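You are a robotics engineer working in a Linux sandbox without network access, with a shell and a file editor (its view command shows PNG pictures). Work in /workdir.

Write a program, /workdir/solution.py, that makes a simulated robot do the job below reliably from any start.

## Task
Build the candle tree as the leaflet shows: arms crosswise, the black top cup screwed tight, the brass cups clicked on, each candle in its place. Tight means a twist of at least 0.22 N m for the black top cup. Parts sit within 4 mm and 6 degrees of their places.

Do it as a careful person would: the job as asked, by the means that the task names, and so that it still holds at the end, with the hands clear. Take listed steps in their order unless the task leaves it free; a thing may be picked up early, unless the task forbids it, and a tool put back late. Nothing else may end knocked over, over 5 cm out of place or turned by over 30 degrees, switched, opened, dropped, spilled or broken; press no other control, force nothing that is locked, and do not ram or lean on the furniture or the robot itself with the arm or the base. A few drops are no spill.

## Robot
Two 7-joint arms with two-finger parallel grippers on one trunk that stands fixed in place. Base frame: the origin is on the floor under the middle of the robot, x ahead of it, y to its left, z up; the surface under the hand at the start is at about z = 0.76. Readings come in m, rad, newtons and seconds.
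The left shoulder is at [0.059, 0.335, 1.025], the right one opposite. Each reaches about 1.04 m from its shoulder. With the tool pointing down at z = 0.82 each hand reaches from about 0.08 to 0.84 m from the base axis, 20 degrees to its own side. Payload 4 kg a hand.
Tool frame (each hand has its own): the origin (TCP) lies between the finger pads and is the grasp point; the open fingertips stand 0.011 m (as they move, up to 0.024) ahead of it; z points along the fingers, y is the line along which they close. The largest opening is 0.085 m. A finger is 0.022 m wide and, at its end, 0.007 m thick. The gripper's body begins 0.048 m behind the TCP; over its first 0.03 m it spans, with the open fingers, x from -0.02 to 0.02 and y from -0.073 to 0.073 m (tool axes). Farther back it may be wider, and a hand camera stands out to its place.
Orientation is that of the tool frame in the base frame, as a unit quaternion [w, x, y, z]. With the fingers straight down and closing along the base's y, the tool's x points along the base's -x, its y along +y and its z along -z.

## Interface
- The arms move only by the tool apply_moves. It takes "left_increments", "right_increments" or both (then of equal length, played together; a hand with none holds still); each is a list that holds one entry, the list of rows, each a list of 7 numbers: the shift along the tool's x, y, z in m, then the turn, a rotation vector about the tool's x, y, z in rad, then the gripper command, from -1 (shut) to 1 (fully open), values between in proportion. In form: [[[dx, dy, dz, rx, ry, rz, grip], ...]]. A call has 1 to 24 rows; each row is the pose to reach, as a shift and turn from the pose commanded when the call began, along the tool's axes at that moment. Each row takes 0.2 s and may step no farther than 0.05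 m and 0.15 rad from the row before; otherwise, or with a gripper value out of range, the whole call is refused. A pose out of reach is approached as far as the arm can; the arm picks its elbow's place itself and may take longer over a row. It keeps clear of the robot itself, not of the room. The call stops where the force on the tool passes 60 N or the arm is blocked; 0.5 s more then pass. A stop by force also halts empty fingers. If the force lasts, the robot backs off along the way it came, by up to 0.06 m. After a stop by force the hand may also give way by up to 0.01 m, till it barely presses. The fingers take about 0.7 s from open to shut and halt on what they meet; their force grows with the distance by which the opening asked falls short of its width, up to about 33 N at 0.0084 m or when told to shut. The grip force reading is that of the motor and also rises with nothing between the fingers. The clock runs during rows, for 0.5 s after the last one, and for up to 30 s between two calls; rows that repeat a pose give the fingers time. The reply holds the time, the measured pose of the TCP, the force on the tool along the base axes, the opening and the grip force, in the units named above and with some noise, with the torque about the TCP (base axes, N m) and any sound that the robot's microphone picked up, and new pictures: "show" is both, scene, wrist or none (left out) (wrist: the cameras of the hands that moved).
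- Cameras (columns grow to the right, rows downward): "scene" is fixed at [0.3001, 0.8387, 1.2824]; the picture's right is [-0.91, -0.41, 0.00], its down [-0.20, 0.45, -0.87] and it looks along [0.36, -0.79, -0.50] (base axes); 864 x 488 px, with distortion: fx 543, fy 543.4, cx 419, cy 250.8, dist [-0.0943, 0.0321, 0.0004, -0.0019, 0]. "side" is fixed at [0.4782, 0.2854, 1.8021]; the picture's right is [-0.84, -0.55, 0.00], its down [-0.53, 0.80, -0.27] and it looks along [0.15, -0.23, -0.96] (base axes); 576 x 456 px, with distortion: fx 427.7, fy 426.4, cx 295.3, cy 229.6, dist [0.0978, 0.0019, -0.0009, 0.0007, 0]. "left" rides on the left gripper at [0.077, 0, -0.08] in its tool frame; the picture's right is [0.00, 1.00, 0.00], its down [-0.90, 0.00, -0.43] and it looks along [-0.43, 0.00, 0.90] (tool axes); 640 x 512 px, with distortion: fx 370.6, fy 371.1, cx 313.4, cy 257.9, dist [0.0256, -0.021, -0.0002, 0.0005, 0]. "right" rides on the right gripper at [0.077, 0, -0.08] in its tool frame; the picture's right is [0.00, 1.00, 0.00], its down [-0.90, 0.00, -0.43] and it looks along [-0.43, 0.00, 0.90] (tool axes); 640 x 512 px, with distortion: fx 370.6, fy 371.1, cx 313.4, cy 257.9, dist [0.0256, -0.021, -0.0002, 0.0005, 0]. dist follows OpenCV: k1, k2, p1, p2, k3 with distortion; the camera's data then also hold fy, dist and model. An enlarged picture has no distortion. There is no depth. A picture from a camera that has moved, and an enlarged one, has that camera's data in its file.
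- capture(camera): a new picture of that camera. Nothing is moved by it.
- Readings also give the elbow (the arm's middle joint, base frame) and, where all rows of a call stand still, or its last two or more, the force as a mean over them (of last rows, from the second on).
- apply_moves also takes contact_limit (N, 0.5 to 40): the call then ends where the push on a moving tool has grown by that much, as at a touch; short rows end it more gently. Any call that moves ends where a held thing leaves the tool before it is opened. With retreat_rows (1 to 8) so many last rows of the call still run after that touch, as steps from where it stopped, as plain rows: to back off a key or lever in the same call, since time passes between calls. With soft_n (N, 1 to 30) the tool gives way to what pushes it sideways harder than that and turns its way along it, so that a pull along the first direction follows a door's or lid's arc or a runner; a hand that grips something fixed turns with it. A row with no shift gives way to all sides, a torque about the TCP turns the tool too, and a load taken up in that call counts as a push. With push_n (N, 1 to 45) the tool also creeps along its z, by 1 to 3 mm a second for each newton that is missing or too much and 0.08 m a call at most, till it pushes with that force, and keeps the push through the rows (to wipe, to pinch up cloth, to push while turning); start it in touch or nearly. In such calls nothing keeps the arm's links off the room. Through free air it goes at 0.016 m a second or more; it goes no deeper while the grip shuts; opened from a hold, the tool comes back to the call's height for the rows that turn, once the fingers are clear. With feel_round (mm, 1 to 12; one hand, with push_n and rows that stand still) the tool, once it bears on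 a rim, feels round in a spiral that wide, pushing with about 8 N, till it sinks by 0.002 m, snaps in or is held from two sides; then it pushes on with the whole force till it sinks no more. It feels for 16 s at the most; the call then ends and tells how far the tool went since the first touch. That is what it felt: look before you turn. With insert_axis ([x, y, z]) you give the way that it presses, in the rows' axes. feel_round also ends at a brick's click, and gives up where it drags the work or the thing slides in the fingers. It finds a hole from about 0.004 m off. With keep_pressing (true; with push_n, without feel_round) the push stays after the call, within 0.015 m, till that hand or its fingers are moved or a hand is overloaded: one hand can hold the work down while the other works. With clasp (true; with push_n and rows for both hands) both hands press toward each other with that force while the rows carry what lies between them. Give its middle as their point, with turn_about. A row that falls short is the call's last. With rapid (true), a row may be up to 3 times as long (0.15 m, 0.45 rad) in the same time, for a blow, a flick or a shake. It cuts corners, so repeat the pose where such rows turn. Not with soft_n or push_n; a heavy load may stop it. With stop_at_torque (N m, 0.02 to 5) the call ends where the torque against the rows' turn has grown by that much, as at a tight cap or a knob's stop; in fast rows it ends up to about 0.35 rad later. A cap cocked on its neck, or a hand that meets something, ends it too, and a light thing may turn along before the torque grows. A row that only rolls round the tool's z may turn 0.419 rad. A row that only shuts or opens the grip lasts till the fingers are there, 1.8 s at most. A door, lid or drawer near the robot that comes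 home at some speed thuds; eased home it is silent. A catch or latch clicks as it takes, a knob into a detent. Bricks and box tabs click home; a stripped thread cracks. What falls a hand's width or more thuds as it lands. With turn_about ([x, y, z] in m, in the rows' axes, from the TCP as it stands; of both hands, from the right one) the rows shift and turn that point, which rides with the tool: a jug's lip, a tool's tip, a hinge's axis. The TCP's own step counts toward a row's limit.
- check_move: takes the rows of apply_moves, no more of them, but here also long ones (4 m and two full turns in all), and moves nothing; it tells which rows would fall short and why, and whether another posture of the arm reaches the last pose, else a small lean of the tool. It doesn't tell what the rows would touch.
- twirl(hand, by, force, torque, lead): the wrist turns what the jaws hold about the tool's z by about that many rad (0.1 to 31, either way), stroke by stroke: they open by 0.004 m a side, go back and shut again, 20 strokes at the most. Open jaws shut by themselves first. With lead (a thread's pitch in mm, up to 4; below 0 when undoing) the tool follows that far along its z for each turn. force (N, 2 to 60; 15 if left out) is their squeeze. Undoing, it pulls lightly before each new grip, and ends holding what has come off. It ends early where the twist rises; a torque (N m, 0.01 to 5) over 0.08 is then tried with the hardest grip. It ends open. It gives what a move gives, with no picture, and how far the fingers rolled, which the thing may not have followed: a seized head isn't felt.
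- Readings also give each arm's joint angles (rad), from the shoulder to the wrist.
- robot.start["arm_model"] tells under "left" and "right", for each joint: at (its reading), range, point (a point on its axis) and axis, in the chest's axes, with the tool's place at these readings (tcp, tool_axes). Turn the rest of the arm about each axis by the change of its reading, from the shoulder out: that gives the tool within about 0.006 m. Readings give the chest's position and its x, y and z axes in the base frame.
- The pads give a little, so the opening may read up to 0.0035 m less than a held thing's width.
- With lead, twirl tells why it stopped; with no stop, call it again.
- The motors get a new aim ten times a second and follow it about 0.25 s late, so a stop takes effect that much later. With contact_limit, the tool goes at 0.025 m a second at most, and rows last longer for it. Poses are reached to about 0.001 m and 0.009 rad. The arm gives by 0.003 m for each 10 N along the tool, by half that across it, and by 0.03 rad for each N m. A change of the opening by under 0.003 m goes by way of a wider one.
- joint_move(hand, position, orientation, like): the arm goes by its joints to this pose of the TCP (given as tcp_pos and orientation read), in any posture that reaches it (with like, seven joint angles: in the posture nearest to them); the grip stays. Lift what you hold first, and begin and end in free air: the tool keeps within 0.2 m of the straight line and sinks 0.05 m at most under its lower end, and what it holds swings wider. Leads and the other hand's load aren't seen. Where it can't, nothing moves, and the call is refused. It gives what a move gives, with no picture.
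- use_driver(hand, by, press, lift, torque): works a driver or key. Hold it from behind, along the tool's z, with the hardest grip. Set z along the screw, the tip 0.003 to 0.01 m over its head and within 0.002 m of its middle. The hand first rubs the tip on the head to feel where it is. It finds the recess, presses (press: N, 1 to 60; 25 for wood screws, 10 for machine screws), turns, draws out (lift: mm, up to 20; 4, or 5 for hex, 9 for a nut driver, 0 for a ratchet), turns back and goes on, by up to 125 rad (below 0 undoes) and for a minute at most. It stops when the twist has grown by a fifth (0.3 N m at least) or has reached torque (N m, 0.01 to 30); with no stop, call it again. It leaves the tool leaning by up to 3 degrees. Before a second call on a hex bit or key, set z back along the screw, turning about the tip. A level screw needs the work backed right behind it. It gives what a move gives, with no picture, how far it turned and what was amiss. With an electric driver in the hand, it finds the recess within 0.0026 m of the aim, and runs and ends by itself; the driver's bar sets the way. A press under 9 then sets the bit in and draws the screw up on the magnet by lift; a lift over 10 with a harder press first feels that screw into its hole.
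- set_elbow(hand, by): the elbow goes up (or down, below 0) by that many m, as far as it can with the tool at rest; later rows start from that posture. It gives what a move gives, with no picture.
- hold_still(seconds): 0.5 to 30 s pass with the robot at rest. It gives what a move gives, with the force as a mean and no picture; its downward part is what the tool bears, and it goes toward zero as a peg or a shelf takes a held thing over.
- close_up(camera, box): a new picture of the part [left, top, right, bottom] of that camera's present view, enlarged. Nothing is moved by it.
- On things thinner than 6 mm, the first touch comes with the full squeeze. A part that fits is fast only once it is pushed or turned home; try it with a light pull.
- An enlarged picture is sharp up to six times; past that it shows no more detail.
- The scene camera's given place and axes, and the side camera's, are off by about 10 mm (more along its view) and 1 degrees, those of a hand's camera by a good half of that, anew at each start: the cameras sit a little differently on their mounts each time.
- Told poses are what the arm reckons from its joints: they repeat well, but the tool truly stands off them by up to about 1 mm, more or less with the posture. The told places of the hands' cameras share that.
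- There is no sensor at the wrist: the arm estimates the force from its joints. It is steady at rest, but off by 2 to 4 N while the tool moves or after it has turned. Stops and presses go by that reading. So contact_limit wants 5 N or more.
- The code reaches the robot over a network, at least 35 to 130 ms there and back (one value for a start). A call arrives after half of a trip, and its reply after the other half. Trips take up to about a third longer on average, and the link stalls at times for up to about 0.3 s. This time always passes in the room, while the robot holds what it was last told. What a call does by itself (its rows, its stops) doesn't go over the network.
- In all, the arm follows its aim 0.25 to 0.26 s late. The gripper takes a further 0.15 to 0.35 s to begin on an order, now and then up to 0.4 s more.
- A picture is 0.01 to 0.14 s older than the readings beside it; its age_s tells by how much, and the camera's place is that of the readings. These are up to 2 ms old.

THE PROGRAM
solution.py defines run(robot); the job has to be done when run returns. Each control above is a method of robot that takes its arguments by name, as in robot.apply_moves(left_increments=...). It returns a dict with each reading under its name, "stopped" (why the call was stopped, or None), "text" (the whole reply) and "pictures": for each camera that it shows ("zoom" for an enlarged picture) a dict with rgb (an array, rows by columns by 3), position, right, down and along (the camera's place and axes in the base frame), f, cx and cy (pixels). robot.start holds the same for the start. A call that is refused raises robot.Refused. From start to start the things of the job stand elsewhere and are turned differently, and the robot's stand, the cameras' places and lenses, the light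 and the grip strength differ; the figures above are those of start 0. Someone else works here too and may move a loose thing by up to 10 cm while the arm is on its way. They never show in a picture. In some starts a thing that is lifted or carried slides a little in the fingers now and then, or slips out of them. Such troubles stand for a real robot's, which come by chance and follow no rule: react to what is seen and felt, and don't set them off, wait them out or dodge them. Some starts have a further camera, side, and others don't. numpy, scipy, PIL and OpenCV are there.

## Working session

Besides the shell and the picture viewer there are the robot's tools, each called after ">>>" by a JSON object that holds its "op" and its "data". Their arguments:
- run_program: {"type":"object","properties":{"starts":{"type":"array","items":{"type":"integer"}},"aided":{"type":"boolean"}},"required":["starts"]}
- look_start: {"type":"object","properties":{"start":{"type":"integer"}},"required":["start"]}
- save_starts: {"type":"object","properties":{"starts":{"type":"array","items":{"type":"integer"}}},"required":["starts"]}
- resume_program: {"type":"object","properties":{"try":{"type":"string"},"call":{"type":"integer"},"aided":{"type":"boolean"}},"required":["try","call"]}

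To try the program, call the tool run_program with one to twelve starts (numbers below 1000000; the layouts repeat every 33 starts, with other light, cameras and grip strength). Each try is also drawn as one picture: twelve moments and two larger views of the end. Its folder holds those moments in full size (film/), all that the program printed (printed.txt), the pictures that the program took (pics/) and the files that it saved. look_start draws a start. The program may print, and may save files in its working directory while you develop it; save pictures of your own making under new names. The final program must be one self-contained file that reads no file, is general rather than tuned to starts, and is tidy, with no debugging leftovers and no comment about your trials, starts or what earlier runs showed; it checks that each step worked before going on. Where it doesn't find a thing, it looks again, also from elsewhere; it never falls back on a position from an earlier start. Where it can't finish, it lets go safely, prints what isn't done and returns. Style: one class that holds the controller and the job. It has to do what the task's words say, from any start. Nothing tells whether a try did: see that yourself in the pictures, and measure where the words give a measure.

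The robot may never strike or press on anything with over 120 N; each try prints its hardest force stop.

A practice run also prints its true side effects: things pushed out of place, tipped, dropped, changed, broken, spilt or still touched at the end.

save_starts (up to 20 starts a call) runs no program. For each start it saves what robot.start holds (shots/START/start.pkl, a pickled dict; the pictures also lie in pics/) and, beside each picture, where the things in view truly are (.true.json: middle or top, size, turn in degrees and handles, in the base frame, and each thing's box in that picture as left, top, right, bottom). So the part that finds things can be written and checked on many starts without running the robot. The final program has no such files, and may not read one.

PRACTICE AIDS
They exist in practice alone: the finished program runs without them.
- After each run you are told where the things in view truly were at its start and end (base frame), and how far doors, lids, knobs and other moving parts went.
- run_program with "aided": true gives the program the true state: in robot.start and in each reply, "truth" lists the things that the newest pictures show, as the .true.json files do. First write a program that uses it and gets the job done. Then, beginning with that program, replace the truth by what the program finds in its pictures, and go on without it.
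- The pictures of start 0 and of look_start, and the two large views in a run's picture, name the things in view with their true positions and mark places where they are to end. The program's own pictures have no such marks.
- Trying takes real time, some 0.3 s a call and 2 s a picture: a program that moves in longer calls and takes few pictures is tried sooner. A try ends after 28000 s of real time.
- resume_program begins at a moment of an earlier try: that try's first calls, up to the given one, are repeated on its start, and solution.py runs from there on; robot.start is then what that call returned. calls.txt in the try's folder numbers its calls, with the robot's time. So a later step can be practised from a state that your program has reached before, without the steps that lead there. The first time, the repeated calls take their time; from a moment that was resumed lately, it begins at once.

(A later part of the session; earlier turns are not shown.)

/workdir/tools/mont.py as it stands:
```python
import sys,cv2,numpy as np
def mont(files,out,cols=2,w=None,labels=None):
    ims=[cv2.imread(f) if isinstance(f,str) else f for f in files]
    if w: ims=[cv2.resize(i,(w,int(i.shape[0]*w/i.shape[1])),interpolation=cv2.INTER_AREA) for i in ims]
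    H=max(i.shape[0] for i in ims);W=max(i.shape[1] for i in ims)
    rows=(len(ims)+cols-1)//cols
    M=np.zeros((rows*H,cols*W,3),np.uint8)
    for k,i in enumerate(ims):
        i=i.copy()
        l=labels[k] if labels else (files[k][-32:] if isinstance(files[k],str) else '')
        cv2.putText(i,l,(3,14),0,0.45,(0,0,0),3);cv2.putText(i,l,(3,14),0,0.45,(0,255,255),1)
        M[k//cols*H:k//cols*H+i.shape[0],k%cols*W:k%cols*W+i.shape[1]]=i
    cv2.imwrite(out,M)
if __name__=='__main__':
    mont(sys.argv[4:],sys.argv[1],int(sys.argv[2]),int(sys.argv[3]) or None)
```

>>> {"op": "run_program", "data": {"starts": [22,23,24,25,26,27,28,29,30,31,32]}}

```text
start 22: the program ran to its end; ended at 16 s after 11 calls; force stops 0; side effects: none; picture: runs/018_start22/film.png
truly, at the start (base frame, m): candle tree base middle [0.597, 0.091, 0.831], turned -180.0 degrees; wide green bead middle [0.421, 0.239, 0.775], turned 69.0 degrees; round red bead middle [0.596, 0.337, 0.787], turned -22.0 degrees; slim white bead middle [0.752, 0.34, 0.772], turned -92.0 degrees; long wooden arm middle [0.526, 0.347, 0.778], turned -83.0 degrees; short wooden arm middle [0.597, 0.538, 0.769], turned 48.0 degrees; green taper candle middle [0.569, -0.047, 0.807], turned 23.0 degrees; green taper candle middle [0.606, -0.047, 0.807], turned -3.0 degrees; white taper candle middle [0.613, -0.081, 0.807], turned 91.0 degrees; white taper candle middle [0.555, -0.279, 0.77], turned 14.0 degrees; red taper candle middle [0.573, -0.235, 0.807], turned -42.0 degrees; black top cup middle [0.526, -0.119, 0.784], turned 105.0 degrees; brass candle cup middle [0.474, -0.3, 0.775], turned 177.0 degrees; brass candle cup middle [0.456, 0.005, 0.775], turned 92.0 degrees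; brass candle cup middle [0.487, 0.154, 0.775], turned -6.0 degrees; brass candle cup middle [0.629, -0.152, 0.784], turned -70.0 degrees
truly, at the end (base frame, m): candle tree base middle [0.597, 0.091, 0.831], turned -180.0 degrees; wide green bead middle [0.421, 0.239, 0.775], turned 69.0 degrees; round red bead middle [0.596, 0.337, 0.787], turned -22.0 degrees; slim white bead middle [0.752, 0.34, 0.772], turned -92.0 degrees; long wooden arm middle [0.526, 0.347, 0.778], turned -83.0 degrees; short wooden arm middle [0.597, 0.538, 0.769], turned 48.0 degrees; green taper candle middle [0.569, -0.047, 0.807], turned 23.0 degrees; green taper candle middle [0.606, -0.047, 0.807], turned -3.0 degrees; white taper candle middle [0.613, -0.081, 0.807], turned 91.0 degrees; white taper candle middle [0.555, -0.279, 0.77], turned 14.0 degrees; red taper candle middle [0.573, -0.235, 0.807], turned -42.0 degrees; black top cup middle [0.526, -0.119, 0.784], turned 105.0 degrees; brass candle cup middle [0.474, -0.3, 0.775], turned 177.0 degrees; brass candle cup middle [0.456, 0.005, 0.775], turned 92.0 degrees; brass candle cup middle [0.487, 0.154, 0.775], turned -6.0 degrees; brass candle cup middle [0.629, -0.152, 0.784], turned -70.0 degrees

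start 23: the program ran to its end; ended at 16 s after 11 calls; force stops 0; side effects: none; picture: runs/018_start23/film.png
truly, at the start (base frame, m): candle tree base middle [0.647, 0.008, 0.831], turned 177.0 degrees; wide green bead middle [0.546, 0.173, 0.78], turned -115.0 degrees; round red bead middle [0.763, 0.053, 0.778], turned -117.0 degrees; slim white bead middle [0.804, 0.271, 0.782], turned -108.0 degrees; long wooden arm middle [0.71, 0.421, 0.774], turned -44.0 degrees; short wooden arm middle [0.691, 0.281, 0.786], turned -2.0 degrees; green taper candle middle [0.575, -0.095, 0.77], turned -179.0 degrees; green taper candle middle [0.804, -0.314, 0.811], turned -89.0 degrees; white taper candle middle [0.674, -0.391, 0.77], turned -179.0 degrees; white taper candle middle [0.615, -0.255, 0.807], turned -83.0 degrees; red taper candle middle [0.667, -0.2, 0.807], turned 125.0 degrees; black top cup middle [0.692, -0.13, 0.775], turned -146.0 degrees; brass candle cup middle [0.74, -0.239, 0.784], turned 81.0 degrees; brass candle cup middle [0.553, -0.261, 0.775], turned 67.0 degrees; brass candle cup middle [0.527, 0.026, 0.775], turned -122.0 degrees; brass candle cup middle [0.587, -0.392, 0.775], turned -173.0 degrees
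truly, at the end (base frame, m): candle tree base middle [0.647, 0.008, 0.831], turned 177.0 degrees; wide green bead middle [0.546, 0.173, 0.78], turned -115.0 degrees; round red bead middle [0.763, 0.053, 0.778], turned -117.0 degrees; slim white bead middle [0.804, 0.271, 0.782], turned -108.0 degrees; long wooden arm middle [0.71, 0.421, 0.774], turned -44.0 degrees; short wooden arm middle [0.691, 0.281, 0.786], turned -2.0 degrees; green taper candle middle [0.575, -0.095, 0.77], turned -179.0 degrees; green taper candle middle [0.804, -0.314, 0.811], turned -89.0 degrees; white taper candle middle [0.674, -0.391, 0.77], turned -179.0 degrees; white taper candle middle [0.615, -0.255, 0.807], turned -83.0 degrees; red taper candle middle [0.667, -0.2, 0.807], turned 125.0 degrees; black top cup middle [0.692, -0.13, 0.775], turned -146.0 degrees; brass candle cup middle [0.74, -0.239, 0.784], turned 81.0 degrees; brass candle cup middle [0.553, -0.261, 0.775], turned 67.0 degrees; brass candle cup middle [0.527, 0.026, 0.775], turned -122.0 degrees; brass candle cup middle [0.587, -0.392, 0.775], turned -173.0 degrees

start 24: the program ran to its end; ended at 17 s after 11 calls; force stops 0; side effects: none; picture: runs/018_start24/film.png
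truly, at the start (base frame, m): candle tree base middle [0.614, 0.071, 0.831], turned 35.0 degrees; wide green bead middle [0.576, 0.267, 0.784], turned 170.0 degrees; round red bead middle [0.453, 0.119, 0.778], turned -1.0 degrees; slim white bead middle [0.71, 0.406, 0.782], turned -38.0 degrees; long wooden arm middle [0.581, 0.456, 0.775], turned 38.0 degrees; short wooden arm middle [0.623, 0.338, 0.786], turned 1.0 degrees; green taper candle middle [0.685, -0.04, 0.77], turned -180.0 degrees; green taper candle middle [0.514, -0.24, 0.807], turned -95.0 degrees; white taper candle middle [0.648, -0.237, 0.807], turned 4.0 degrees; white taper candle middle [0.531, -0.037, 0.77], turned -1.0 degrees; red taper candle middle [0.486, -0.181, 0.807], turned -105.0 degrees; black top cup middle [0.479, -0.339, 0.775], turned 69.0 degrees; brass candle cup middle [0.589, -0.068, 0.775], turned 105.0 degrees; brass candle cup middle [0.469, -0.001, 0.775], turned 103.0 degrees; brass candle cup middle [0.469, -0.07, 0.777], turned -76.0 degrees; brass candle cup middle [0.553, -0.34, 0.775], turned 103.0 degrees
truly, at the end (base frame, m): candle tree base middle [0.614, 0.071, 0.831], turned 35.0 degrees; wide green bead middle [0.576, 0.267, 0.784], turned 170.0 degrees; round red bead middle [0.453, 0.119, 0.778], turned -1.0 degrees; slim white bead middle [0.71, 0.406, 0.782], turned -38.0 degrees; long wooden arm middle [0.581, 0.456, 0.775], turned 38.0 degrees; short wooden arm middle [0.623, 0.338, 0.786], turned 1.0 degrees; green taper candle middle [0.685, -0.04, 0.77], turned -180.0 degrees; green taper candle middle [0.514, -0.24, 0.807], turned -95.0 degrees; white taper candle middle [0.648, -0.237, 0.807], turned 4.0 degrees; white taper candle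 middle [0.531, -0.037, 0.77], turned -1.0 degrees; red taper candle middle [0.486, -0.181, 0.807], turned -105.0 degrees; black top cup middle [0.479, -0.339, 0.775], turned 69.0 degrees; brass candle cup middle [0.589, -0.068, 0.775], turned 105.0 degrees; brass candle cup middle [0.469, -0.001, 0.775], turned 103.0 degrees; brass candle cup middle [0.469, -0.07, 0.777], turned -76.0 degrees; brass candle cup middle [0.553, -0.34, 0.775], turned 103.0 degrees

start 25: the program ran to its end; ended at 16 s after 11 calls; force stops 0; side effects: none; picture: runs/018_start25/film.png
truly, at the start (base frame, m): candle tree base middle [0.719, -0.062, 0.831], turned -101.0 degrees; wide green bead middle [0.76, 0.069, 0.775], turned -168.0 degrees; round red bead middle [0.565, -0.073, 0.778], turned 104.0 degrees; slim white bead middle [0.627, 0.2, 0.782], turned -6.0 degrees; long wooden arm middle [0.59, 0.359, 0.775], turned 166.0 degrees; short wooden arm middle [0.566, 0.146, 0.774], turned -76.0 degrees; green taper candle middle [0.67, -0.211, 0.807], turned 176.0 degrees; green taper candle middle [0.795, -0.362, 0.811], turned -90.0 degrees; white taper candle middle [0.591, -0.237, 0.807], turned 52.0 degrees; white taper candle middle [0.644, -0.308, 0.807], turned 147.0 degrees; red taper candle middle [0.846, -0.151, 0.77], turned -5.0 degrees; black top cup middle [0.534, -0.285, 0.775], turned 131.0 degrees; brass candle cup middle [0.675, -0.443, 0.775], turned -59.0 degrees; brass candle cup middle [0.578, -0.145, 0.775], turned -38.0 degrees; brass candle cup middle [0.733, -0.263, 0.784], turned 43.0 degrees; brass candle cup middle [0.746, -0.372, 0.784], turned -8.0 degrees
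truly, at the end (base frame, m): candle tree base middle [0.719, -0.062, 0.831], turned -101.0 degrees; wide green bead middle [0.76, 0.069, 0.775], turned -168.0 degrees; round red bead middle [0.565, -0.073, 0.778], turned 104.0 degrees; slim white bead middle [0.627, 0.2, 0.782], turned -6.0 degrees; long wooden arm middle [0.59, 0.359, 0.775], turned 166.0 degrees; short wooden arm middle [0.566, 0.146, 0.774], turned -76.0 degrees; green taper candle middle [0.67, -0.211, 0.807], turned 176.0 degrees; green taper candle middle [0.795, -0.362, 0.811], turned -90.0 degrees; white taper candle middle [0.591, -0.237, 0.807], turned 52.0 degrees; white taper candle middle [0.644, -0.308, 0.807], turned 147.0 degrees; red taper candle middle [0.846, -0.151, 0.77], turned -5.0 degrees; black top cup middle [0.534, -0.285, 0.775], turned 131.0 degrees; brass candle cup middle [0.675, -0.443, 0.775], turned -59.0 degrees; brass candle cup middle [0.578, -0.145, 0.775], turned -38.0 degrees; brass candle cup middle [0.733, -0.263, 0.784], turned 43.0 degrees; brass candle cup middle [0.746, -0.372, 0.784], turned -8.0 degrees

start 26: the program ran to its end; ended at 17 s after 11 calls; force stops 0; side effects: none; picture: runs/018_start26/film.png
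truly, at the start (base frame, m): candle tree base middle [0.482, -0.005, 0.831], turned 9.0 degrees; wide green bead middle [0.391, 0.263, 0.775], turned 142.0 degrees; round red bead middle [0.481, 0.118, 0.778], turned -111.0 degrees; slim white bead middle [0.401, 0.2, 0.772], turned -94.0 degrees; long wooden arm middle [0.571, 0.408, 0.773], turned 13.0 degrees; short wooden arm middle [0.563, 0.22, 0.778], turned 77.0 degrees; green taper candle middle [0.608, -0.195, 0.807], turned -159.0 degrees; green taper candle middle [0.571, -0.1, 0.77], turned 175.0 degrees; white taper candle middle [0.509, -0.297, 0.807], turned 154.0 degrees; white taper candle middle [0.367, -0.191, 0.77], turned -90.0 degrees; red taper candle middle [0.645, -0.24, 0.811], turned -90.0 degrees; black top cup middle [0.521, -0.396, 0.775], turned 47.0 degrees; brass candle cup middle [0.419, -0.384, 0.775], turned -8.0 degrees; brass candle cup middle [0.47, -0.156, 0.784], turned -47.0 degrees; brass candle cup middle [0.606, -0.086, 0.775], turned -100.0 degrees; brass candle cup middle [0.533, -0.206, 0.784], turned 92.0 degrees
truly, at the end (base frame, m): candle tree base middle [0.482, -0.005, 0.831], turned 9.0 degrees; wide green bead middle [0.391, 0.263, 0.775], turned 142.0 degrees; round red bead middle [0.481, 0.118, 0.778], turned -111.0 degrees; slim white bead middle [0.401, 0.2, 0.772], turned -94.0 degrees; long wooden arm middle [0.571, 0.408, 0.773], turned 13.0 degrees; short wooden arm middle [0.563, 0.22, 0.778], turned 77.0 degrees; green taper candle middle [0.608, -0.195, 0.807], turned -159.0 degrees; green taper candle middle [0.571, -0.1, 0.77], turned 175.0 degrees; white taper candle middle [0.509, -0.297, 0.807], turned 154.0 degrees; white taper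 candle middle [0.367, -0.191, 0.77], turned -90.0 degrees; red taper candle middle [0.645, -0.24, 0.811], turned -90.0 degrees; black top cup middle [0.521, -0.396, 0.775], turned 47.0 degrees; brass candle cup middle [0.419, -0.384, 0.775], turned -8.0 degrees; brass candle cup middle [0.47, -0.156, 0.784], turned -47.0 degrees; brass candle cup middle [0.606, -0.086, 0.775], turned -100.0 degrees; brass candle cup middle [0.533, -0.206, 0.784], turned 92.0 degrees

start 27: the program ran to its end; ended at 16 s after 11 calls; force stops 0; side effects: none; picture: runs/018_start27/film.png
truly, at the start (base frame, m): candle tree base middle [0.63, -0.017, 0.831], turned 142.0 degrees; wide green bead middle [0.483, -0.004, 0.775], turned 136.0 degrees; round red bead middle [0.559, 0.137, 0.787], turned 33.0 degrees; slim white bead middle [0.598, 0.213, 0.782], turned -27.0 degrees; long wooden arm middle [0.661, 0.266, 0.784], turned -4.0 degrees; short wooden arm middle [0.595, 0.353, 0.769], turned -10.0 degrees; green taper candle middle [0.637, -0.293, 0.807], turned 83.0 degrees; green taper candle middle [0.528, -0.278, 0.807], turned 159.0 degrees; white taper candle middle [0.541, -0.348, 0.807], turned -112.0 degrees; white taper candle middle [0.452, -0.298, 0.798], turned -162.0 degrees; red taper candle middle [0.667, -0.143, 0.77], turned 0.0 degrees; black top cup middle [0.555, -0.168, 0.775], turned -38.0 degrees; brass candle cup middle [0.478, -0.382, 0.784], turned -48.0 degrees; brass candle cup middle [0.562, -0.475, 0.775], turned -94.0 degrees; brass candle cup middle [0.58, -0.286, 0.784], turned 175.0 degrees; brass candle cup middle [0.456, -0.182, 0.775], turned -85.0 degrees
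truly, at the end (base frame, m): candle tree base middle [0.63, -0.017, 0.831], turned 142.0 degrees; wide green bead middle [0.483, -0.004, 0.775], turned 136.0 degrees; round red bead middle [0.559, 0.137, 0.787], turned 33.0 degrees; slim white bead middle [0.598, 0.213, 0.782], turned -27.0 degrees; long wooden arm middle [0.661, 0.266, 0.784], turned -4.0 degrees; short wooden arm middle [0.595, 0.353, 0.769], turned -10.0 degrees; green taper candle middle [0.637, -0.293, 0.807], turned 83.0 degrees; green taper candle middle [0.528, -0.278, 0.807], turned 159.0 degrees; white taper candle middle [0.541, -0.348, 0.807], turned -112.0 degrees; white taper candle middle [0.452, -0.298, 0.798], turned -162.0 degrees; red taper candle middle [0.667, -0.143, 0.77], turned 0.0 degrees; black top cup middle [0.555, -0.168, 0.775], turned -38.0 degrees; brass candle cup middle [0.478, -0.382, 0.784], turned -48.0 degrees; brass candle cup middle [0.562, -0.475, 0.775], turned -94.0 degrees; brass candle cup middle [0.58, -0.286, 0.784], turned 175.0 degrees; brass candle cup middle [0.456, -0.182, 0.775], turned -85.0 degrees

start 28: the program ran to its end; ended at 15 s after 11 calls; force stops 0; side effects: none; picture: runs/018_start28/film.png
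truly, at the start (base frame, m): candle tree base middle [0.628, -0.022, 0.831], turned 78.0 degrees; wide green bead middle [0.439, 0.216, 0.775], turned 128.0 degrees; round red bead middle [0.485, 0.072, 0.778], turned -120.0 degrees; slim white bead middle [0.656, 0.123, 0.782], turned -173.0 degrees; long wooden arm middle [0.631, 0.372, 0.769], turned -19.0 degrees; short wooden arm middle [0.595, 0.235, 0.786], turned 0.0 degrees; green taper candle middle [0.421, -0.296, 0.77], turned -91.0 degrees; green taper candle middle [0.62, -0.329, 0.807], turned 0.0 degrees; white taper candle middle [0.557, -0.187, 0.807], turned -104.0 degrees; white taper candle middle [0.616, -0.194, 0.807], turned 148.0 degrees; red taper candle middle [0.543, -0.329, 0.807], turned -176.0 degrees; black top cup middle [0.505, -0.106, 0.775], turned 46.0 degrees; brass candle cup middle [0.562, -0.269, 0.784], turned -30.0 degrees; brass candle cup middle [0.51, -0.417, 0.775], turned 78.0 degrees; brass candle cup middle [0.469, -0.01, 0.775], turned 66.0 degrees; brass candle cup middle [0.616, -0.443, 0.775], turned -124.0 degrees
truly, at the end (base frame, m): candle tree base middle [0.628, -0.022, 0.831], turned 78.0 degrees; wide green bead middle [0.439, 0.216, 0.775], turned 128.0 degrees; round red bead middle [0.485, 0.072, 0.778], turned -120.0 degrees; slim white bead middle [0.656, 0.123, 0.782], turned -173.0 degrees; long wooden arm middle [0.631, 0.372, 0.769], turned -19.0 degrees; short wooden arm middle [0.595, 0.235, 0.786], turned 0.0 degrees; green taper candle middle [0.421, -0.296, 0.77], turned -91.0 degrees; green taper candle middle [0.62, -0.329, 0.807], turned 0.0 degrees; white taper candle middle [0.557, -0.187, 0.807], turned -104.0 degrees;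 white taper candle middle [0.616, -0.194, 0.807], turned 148.0 degrees; red taper candle middle [0.543, -0.329, 0.807], turned -176.0 degrees; black top cup middle [0.505, -0.106, 0.775], turned 46.0 degrees; brass candle cup middle [0.562, -0.269, 0.784], turned -30.0 degrees; brass candle cup middle [0.51, -0.417, 0.775], turned 78.0 degrees; brass candle cup middle [0.469, -0.01, 0.775], turned 66.0 degrees; brass candle cup middle [0.616, -0.443, 0.775], turned -124.0 degrees

start 29: the program ran to its end; ended at 13 s after 11 calls; force stops 0; side effects: none; picture: runs/018_start29/film.png
truly, at the start (base frame, m): candle tree base middle [0.61, -0.011, 0.831], turned 59.0 degrees; wide green bead middle [0.485, 0.173, 0.775], turned 175.0 degrees; round red bead middle [0.652, 0.129, 0.778], turned -37.0 degrees; slim white bead middle [0.551, 0.178, 0.782], turned 15.0 degrees; long wooden arm middle [0.645, 0.34, 0.786], turned 0.0 degrees; short wooden arm middle [0.629, 0.39, 0.769], turned 4.0 degrees; green taper candle middle [0.601, -0.324, 0.807], turned 57.0 degrees; green taper candle middle [0.613, -0.161, 0.807], turned 115.0 degrees; white taper candle middle [0.825, -0.158, 0.77], turned -89.0 degrees; white taper candle middle [0.644, -0.216, 0.807], turned 162.0 degrees; red taper candle middle [0.701, -0.183, 0.807], turned -43.0 degrees; black top cup middle [0.615, -0.389, 0.775], turned 158.0 degrees; brass candle cup middle [0.539, -0.163, 0.784], turned 11.0 degrees; brass candle cup middle [0.568, -0.267, 0.784], turned 153.0 degrees; brass candle cup middle [0.539, -0.409, 0.775], turned -45.0 degrees; brass candle cup middle [0.663, -0.275, 0.784], turned -127.0 degrees
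truly, at the end (base frame, m): candle tree base middle [0.61, -0.011, 0.831], turned 59.0 degrees; wide green bead middle [0.485, 0.173, 0.775], turned 175.0 degrees; round red bead middle [0.652, 0.129, 0.778], turned -37.0 degrees; slim white bead middle [0.551, 0.178, 0.782], turned 15.0 degrees; long wooden arm middle [0.645, 0.34, 0.786], turned 0.0 degrees; short wooden arm middle [0.629, 0.39, 0.769], turned 4.0 degrees; green taper candle middle [0.601, -0.324, 0.807], turned 57.0 degrees; green taper candle middle [0.613, -0.161, 0.807], turned 115.0 degrees; white taper candle middle [0.825, -0.158, 0.77], turned -89.0 degrees; white taper candle middle [0.644, -0.216, 0.807], turned 162.0 degrees; red taper candle middle [0.701, -0.183, 0.807], turned -43.0 degrees; black top cup middle [0.615, -0.389, 0.775], turned 158.0 degrees; brass candle cup middle [0.539, -0.163, 0.784], turned 11.0 degrees; brass candle cup middle [0.568, -0.267, 0.784], turned 153.0 degrees; brass candle cup middle [0.539, -0.409, 0.775], turned -45.0 degrees; brass candle cup middle [0.663, -0.275, 0.784], turned -127.0 degrees

start 30: the program ran to its end; ended at 17 s after 11 calls; force stops 0; side effects: none; picture: runs/018_start30/film.png
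truly, at the start (base frame, m): candle tree base middle [0.645, 0.015, 0.831], turned -90.0 degrees; wide green bead middle [0.474, 0.289, 0.784], turned -132.0 degrees; round red bead middle [0.53, 0.015, 0.778], turned 48.0 degrees; slim white bead middle [0.445, 0.218, 0.772], turned 105.0 degrees; long wooden arm middle [0.586, 0.424, 0.78], turned -140.0 degrees; short wooden arm middle [0.594, 0.324, 0.786], turned 11.0 degrees; green taper candle middle [0.587, -0.373, 0.788], turned -179.0 degrees; green taper candle middle [0.774, -0.271, 0.77], turned 90.0 degrees; white taper candle middle [0.645, -0.299, 0.807], turned 38.0 degrees; white taper candle middle [0.661, -0.194, 0.807], turned 7.0 degrees; red taper candle middle [0.78, -0.167, 0.77], turned 90.0 degrees; black top cup middle [0.585, -0.407, 0.775], turned -149.0 degrees; brass candle cup middle [0.509, -0.058, 0.775], turned 78.0 degrees; brass candle cup middle [0.454, -0.269, 0.775], turned 111.0 degrees; brass candle cup middle [0.585, 0.131, 0.775], turned 18.0 degrees; brass candle cup middle [0.452, 0.024, 0.775], turned 61.0 degrees
truly, at the end (base frame, m): candle tree base middle [0.645, 0.015, 0.831], turned -90.0 degrees; wide green bead middle [0.474, 0.289, 0.784], turned -132.0 degrees; round red bead middle [0.53, 0.015, 0.778], turned 48.0 degrees; slim white bead middle [0.445, 0.218, 0.772], turned 105.0 degrees; long wooden arm middle [0.586, 0.424, 0.78], turned -140.0 degrees; short wooden arm middle [0.594, 0.324, 0.786], turned 11.0 degrees; green taper candle middle [0.587, -0.373, 0.788], turned -179.0 degrees; green taper candle middle [0.774, -0.271, 0.77], turned 90.0 degrees; white taper candle middle [0.645, -0.299, 0.807], turned 38.0 degrees; white taper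 candle middle [0.661, -0.194, 0.807], turned 7.0 degrees; red taper candle middle [0.78, -0.167, 0.77], turned 90.0 degrees; black top cup middle [0.585, -0.407, 0.775], turned -149.0 degrees; brass candle cup middle [0.509, -0.058, 0.775], turned 78.0 degrees; brass candle cup middle [0.454, -0.269, 0.775], turned 111.0 degrees; brass candle cup middle [0.585, 0.131, 0.775], turned 18.0 degrees; brass candle cup middle [0.452, 0.024, 0.775], turned 61.0 degrees

start 31: the program ran to its end; ended at 16 s after 11 calls; force stops 0; side effects: none; picture: runs/018_start31/film.png
truly, at the start (base frame, m): candle tree base middle [0.731, 0.106, 0.831], turned -93.0 degrees; wide green bead middle [0.611, 0.355, 0.784], turned -1.0 degrees; round red bead middle [0.517, 0.269, 0.778], turned -108.0 degrees; slim white bead middle [0.711, 0.339, 0.782], turned -1.0 degrees; long wooden arm middle [0.759, 0.527, 0.77], turned -165.0 degrees; short wooden arm middle [0.679, 0.404, 0.785], turned -1.0 degrees; green taper candle middle [0.604, -0.114, 0.807], turned -141.0 degrees; green taper candle middle [0.635, -0.044, 0.807], turned 52.0 degrees; white taper candle middle [0.671, -0.091, 0.807], turned -61.0 degrees; white taper candle middle [0.742, -0.127, 0.807], turned 170.0 degrees; red taper candle middle [0.766, -0.058, 0.807], turned 14.0 degrees; black top cup middle [0.703, -0.301, 0.775], turned 36.0 degrees; brass candle cup middle [0.568, -0.055, 0.784], turned 105.0 degrees; brass candle cup middle [0.596, 0.009, 0.775], turned 4.0 degrees; brass candle cup middle [0.589, 0.115, 0.775], turned -10.0 degrees; brass candle cup middle [0.661, -0.176, 0.784], turned 19.0 degrees
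truly, at the end (base frame, m): candle tree base middle [0.731, 0.106, 0.831], turned -93.0 degrees; wide green bead middle [0.611, 0.355, 0.784], turned -1.0 degrees; round red bead middle [0.517, 0.269, 0.778], turned -108.0 degrees; slim white bead middle [0.711, 0.339, 0.782], turned -1.0 degrees; long wooden arm middle [0.759, 0.527, 0.77], turned -165.0 degrees; short wooden arm middle [0.679, 0.404, 0.785], turned -1.0 degrees; green taper candle middle [0.604, -0.114, 0.807], turned -141.0 degrees; green taper candle middle [0.635, -0.044, 0.807], turned 52.0 degrees; white taper candle middle [0.671, -0.091, 0.807], turned -61.0 degrees; white taper candle middle [0.742, -0.127, 0.807], turned 170.0 degrees; red taper candle middle [0.766, -0.058, 0.807], turned 14.0 degrees; black top cup middle [0.703, -0.301, 0.775], turned 36.0 degrees; brass candle cup middle [0.568, -0.055, 0.784], turned 105.0 degrees; brass candle cup middle [0.596, 0.009, 0.775], turned 4.0 degrees; brass candle cup middle [0.589, 0.115, 0.775], turned -10.0 degrees; brass candle cup middle [0.661, -0.176, 0.784], turned 19.0 degrees

start 32: the program ran to its end; ended at 20 s after 11 calls; force stops 0; side effects: none; picture: runs/018_start32/film.png
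truly, at the start (base frame, m): candle tree base middle [0.592, 0.046, 0.831], turned -96.0 degrees; wide green bead middle [0.418, 0.215, 0.784], turned 3.0 degrees; round red bead middle [0.432, 0.058, 0.778], turned -42.0 degrees; slim white bead middle [0.605, 0.141, 0.772], turned 171.0 degrees; long wooden arm middle [0.479, 0.302, 0.784], turned 19.0 degrees; short wooden arm middle [0.605, 0.412, 0.769], turned -25.0 degrees; green taper candle middle [0.727, -0.225, 0.77], turned 90.0 degrees; green taper candle middle [0.599, -0.202, 0.807], turned 146.0 degrees; white taper candle middle [0.645, -0.168, 0.811], turned -90.0 degrees; white taper candle middle [0.365, -0.225, 0.77], turned 90.0 degrees; red taper candle middle [0.555, -0.092, 0.77], turned 180.0 degrees; black top cup middle [0.499, -0.373, 0.775], turned 141.0 degrees; brass candle cup middle [0.516, -0.216, 0.784], turned 43.0 degrees; brass candle cup middle [0.5, -0.298, 0.784], turned 105.0 degrees; brass candle cup middle [0.57, -0.438, 0.775], turned 73.0 degrees; brass candle cup middle [0.474, -0.085, 0.775], turned 162.0 degrees
truly, at the end (base frame, m): candle tree base middle [0.592, 0.046, 0.831], turned -96.0 degrees; wide green bead middle [0.418, 0.215, 0.784], turned 3.0 degrees; round red bead middle [0.432, 0.058, 0.778], turned -42.0 degrees; slim white bead middle [0.605, 0.141, 0.772], turned 171.0 degrees; long wooden arm middle [0.479, 0.302, 0.784], turned 19.0 degrees; short wooden arm middle [0.605, 0.412, 0.769], turned -25.0 degrees; green taper candle middle [0.727, -0.225, 0.77], turned 90.0 degrees; green taper candle middle [0.599, -0.202, 0.807], turned 146.0 degrees; white taper candle middle [0.645, -0.168, 0.811], turned -90.0 degrees; white taper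 candle middle [0.365, -0.225, 0.77], turned 90.0 degrees; red taper candle middle [0.555, -0.092, 0.77], turned 180.0 degrees; black top cup middle [0.499, -0.373, 0.775], turned 141.0 degrees; brass candle cup middle [0.516, -0.216, 0.784], turned 43.0 degrees; brass candle cup middle [0.5, -0.298, 0.784], turned 105.0 degrees; brass candle cup middle [0.57, -0.438, 0.775], turned 73.0 degrees; brass candle cup middle [0.474, -0.085, 0.775], turned 162.0 degrees
```

```bash
cd /workdir && mkdir -p sv && for s in $(seq 0 32); do d=$(ls -d runs/01[678]_start$s); ln -sfn ../$d sv/$s; done; ls sv/11/pics; cat sv/11/pics/002_left.json; cat sv/11/pics/010_zoom.json; python3 tools/mont.py v/a.png 4 480 $(ls sv/11/pics/00[1-9]_left.png) $(ls sv/11/pics/00[1-9]_right.png)
```

```text
000_left.json
000_left.png
000_right.json
000_right.png
000_scene.json
000_scene.png
000_side.json
000_side.png
002_left.json
002_left.png
002_right.json
002_right.png
004_left.json
004_left.png
004_right.json
004_right.png
005_left.json
005_left.png
005_right.json
005_right.png
006_left.json
006_left.png
006_right.json
006_right.png
008_left.json
008_left.png
008_right.json
008_right.png
009_left.json
009_left.png
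009_right.json
009_right.png
010_zoom.json
010_zoom.png
011_zoom.json
011_zoom.png
012_zoom.json
012_zoom.png
013_zoom.json
013_zoom.png
{"position": [0.4496, 0.1207, 1.1786], "right": [0.001, -1.0, -0.0002], "down": [-1.0, -0.001, -0.0031], "along": [0.0031, 0.0002, -1.0], "f": 370.6, "cx": 313.4, "cy": 257.9, "fy": 371.1, "dist": [0.0256, -0.021, -0.0002, 0.0005, 0], "model": "radial", "age_s": 0.025}{"position": [0.6994, 0.1202, 1.1788], "right": [0.0009, -1.0, -0.0003], "down": [-1.0, -0.0009, -0.0029], "along": [0.0029, 0.0003, -1.0], "f": 1189.6, "cx": 906.2, "cy": -213.7, "age_s": 0.04}
```

View /workdir/v/a.png

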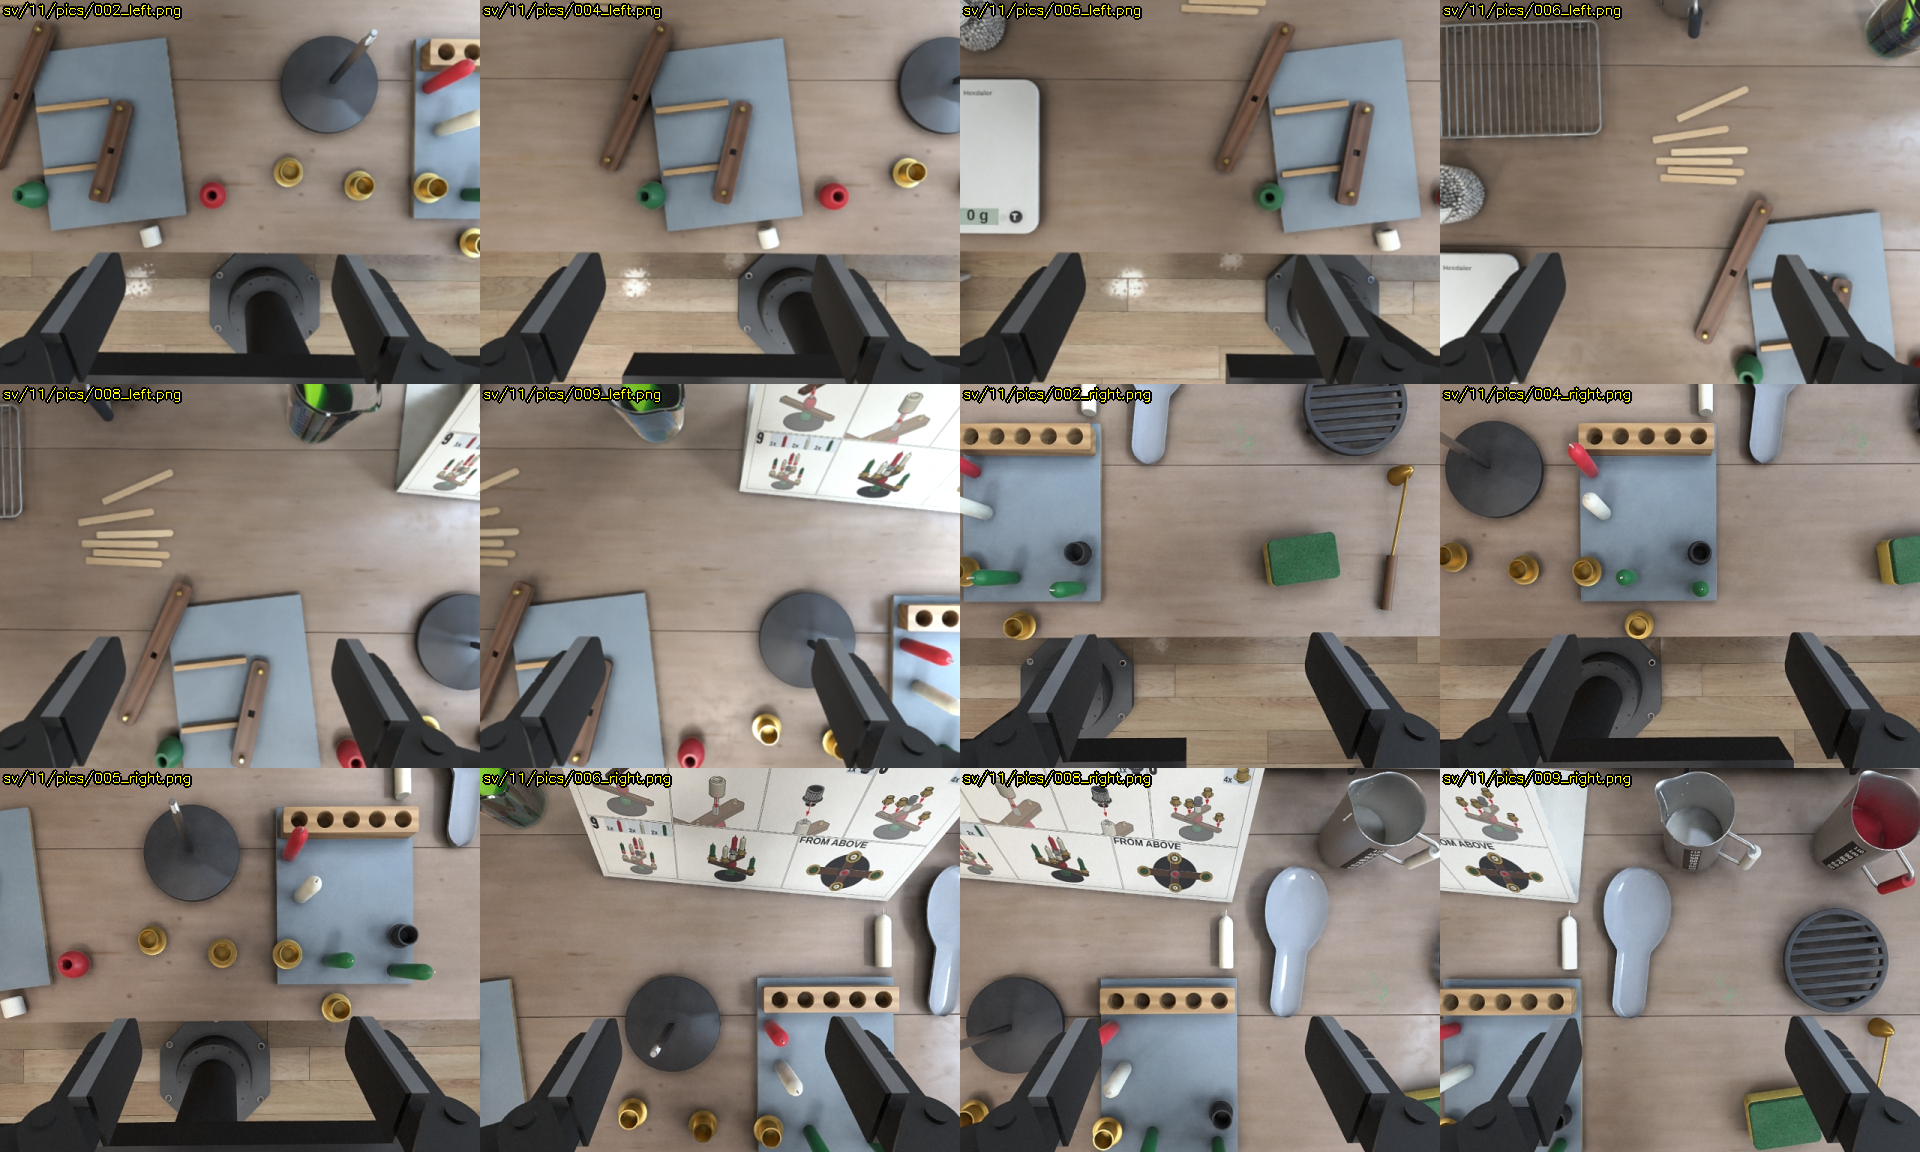

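```bash
cd /workdir && python3 - <<'E'
import sys,glob; sys.path.insert(0,'tools')
from mont import mont
fs=[sorted(glob.glob(f'sv/{s}/pics/00[1-9]_left.png'))[0] for s in range(33)]
mont(fs,'v/a.png',7,280,[str(s) for s in range(33)])
fs=[f for s in (0,3,11,17,25,30) for f in sorted(glob.glob(f'sv/{s}/pics/*_zoom.png'))]
mont(fs,'v/b.png',8,240)
E
```

```text
(no output)
```

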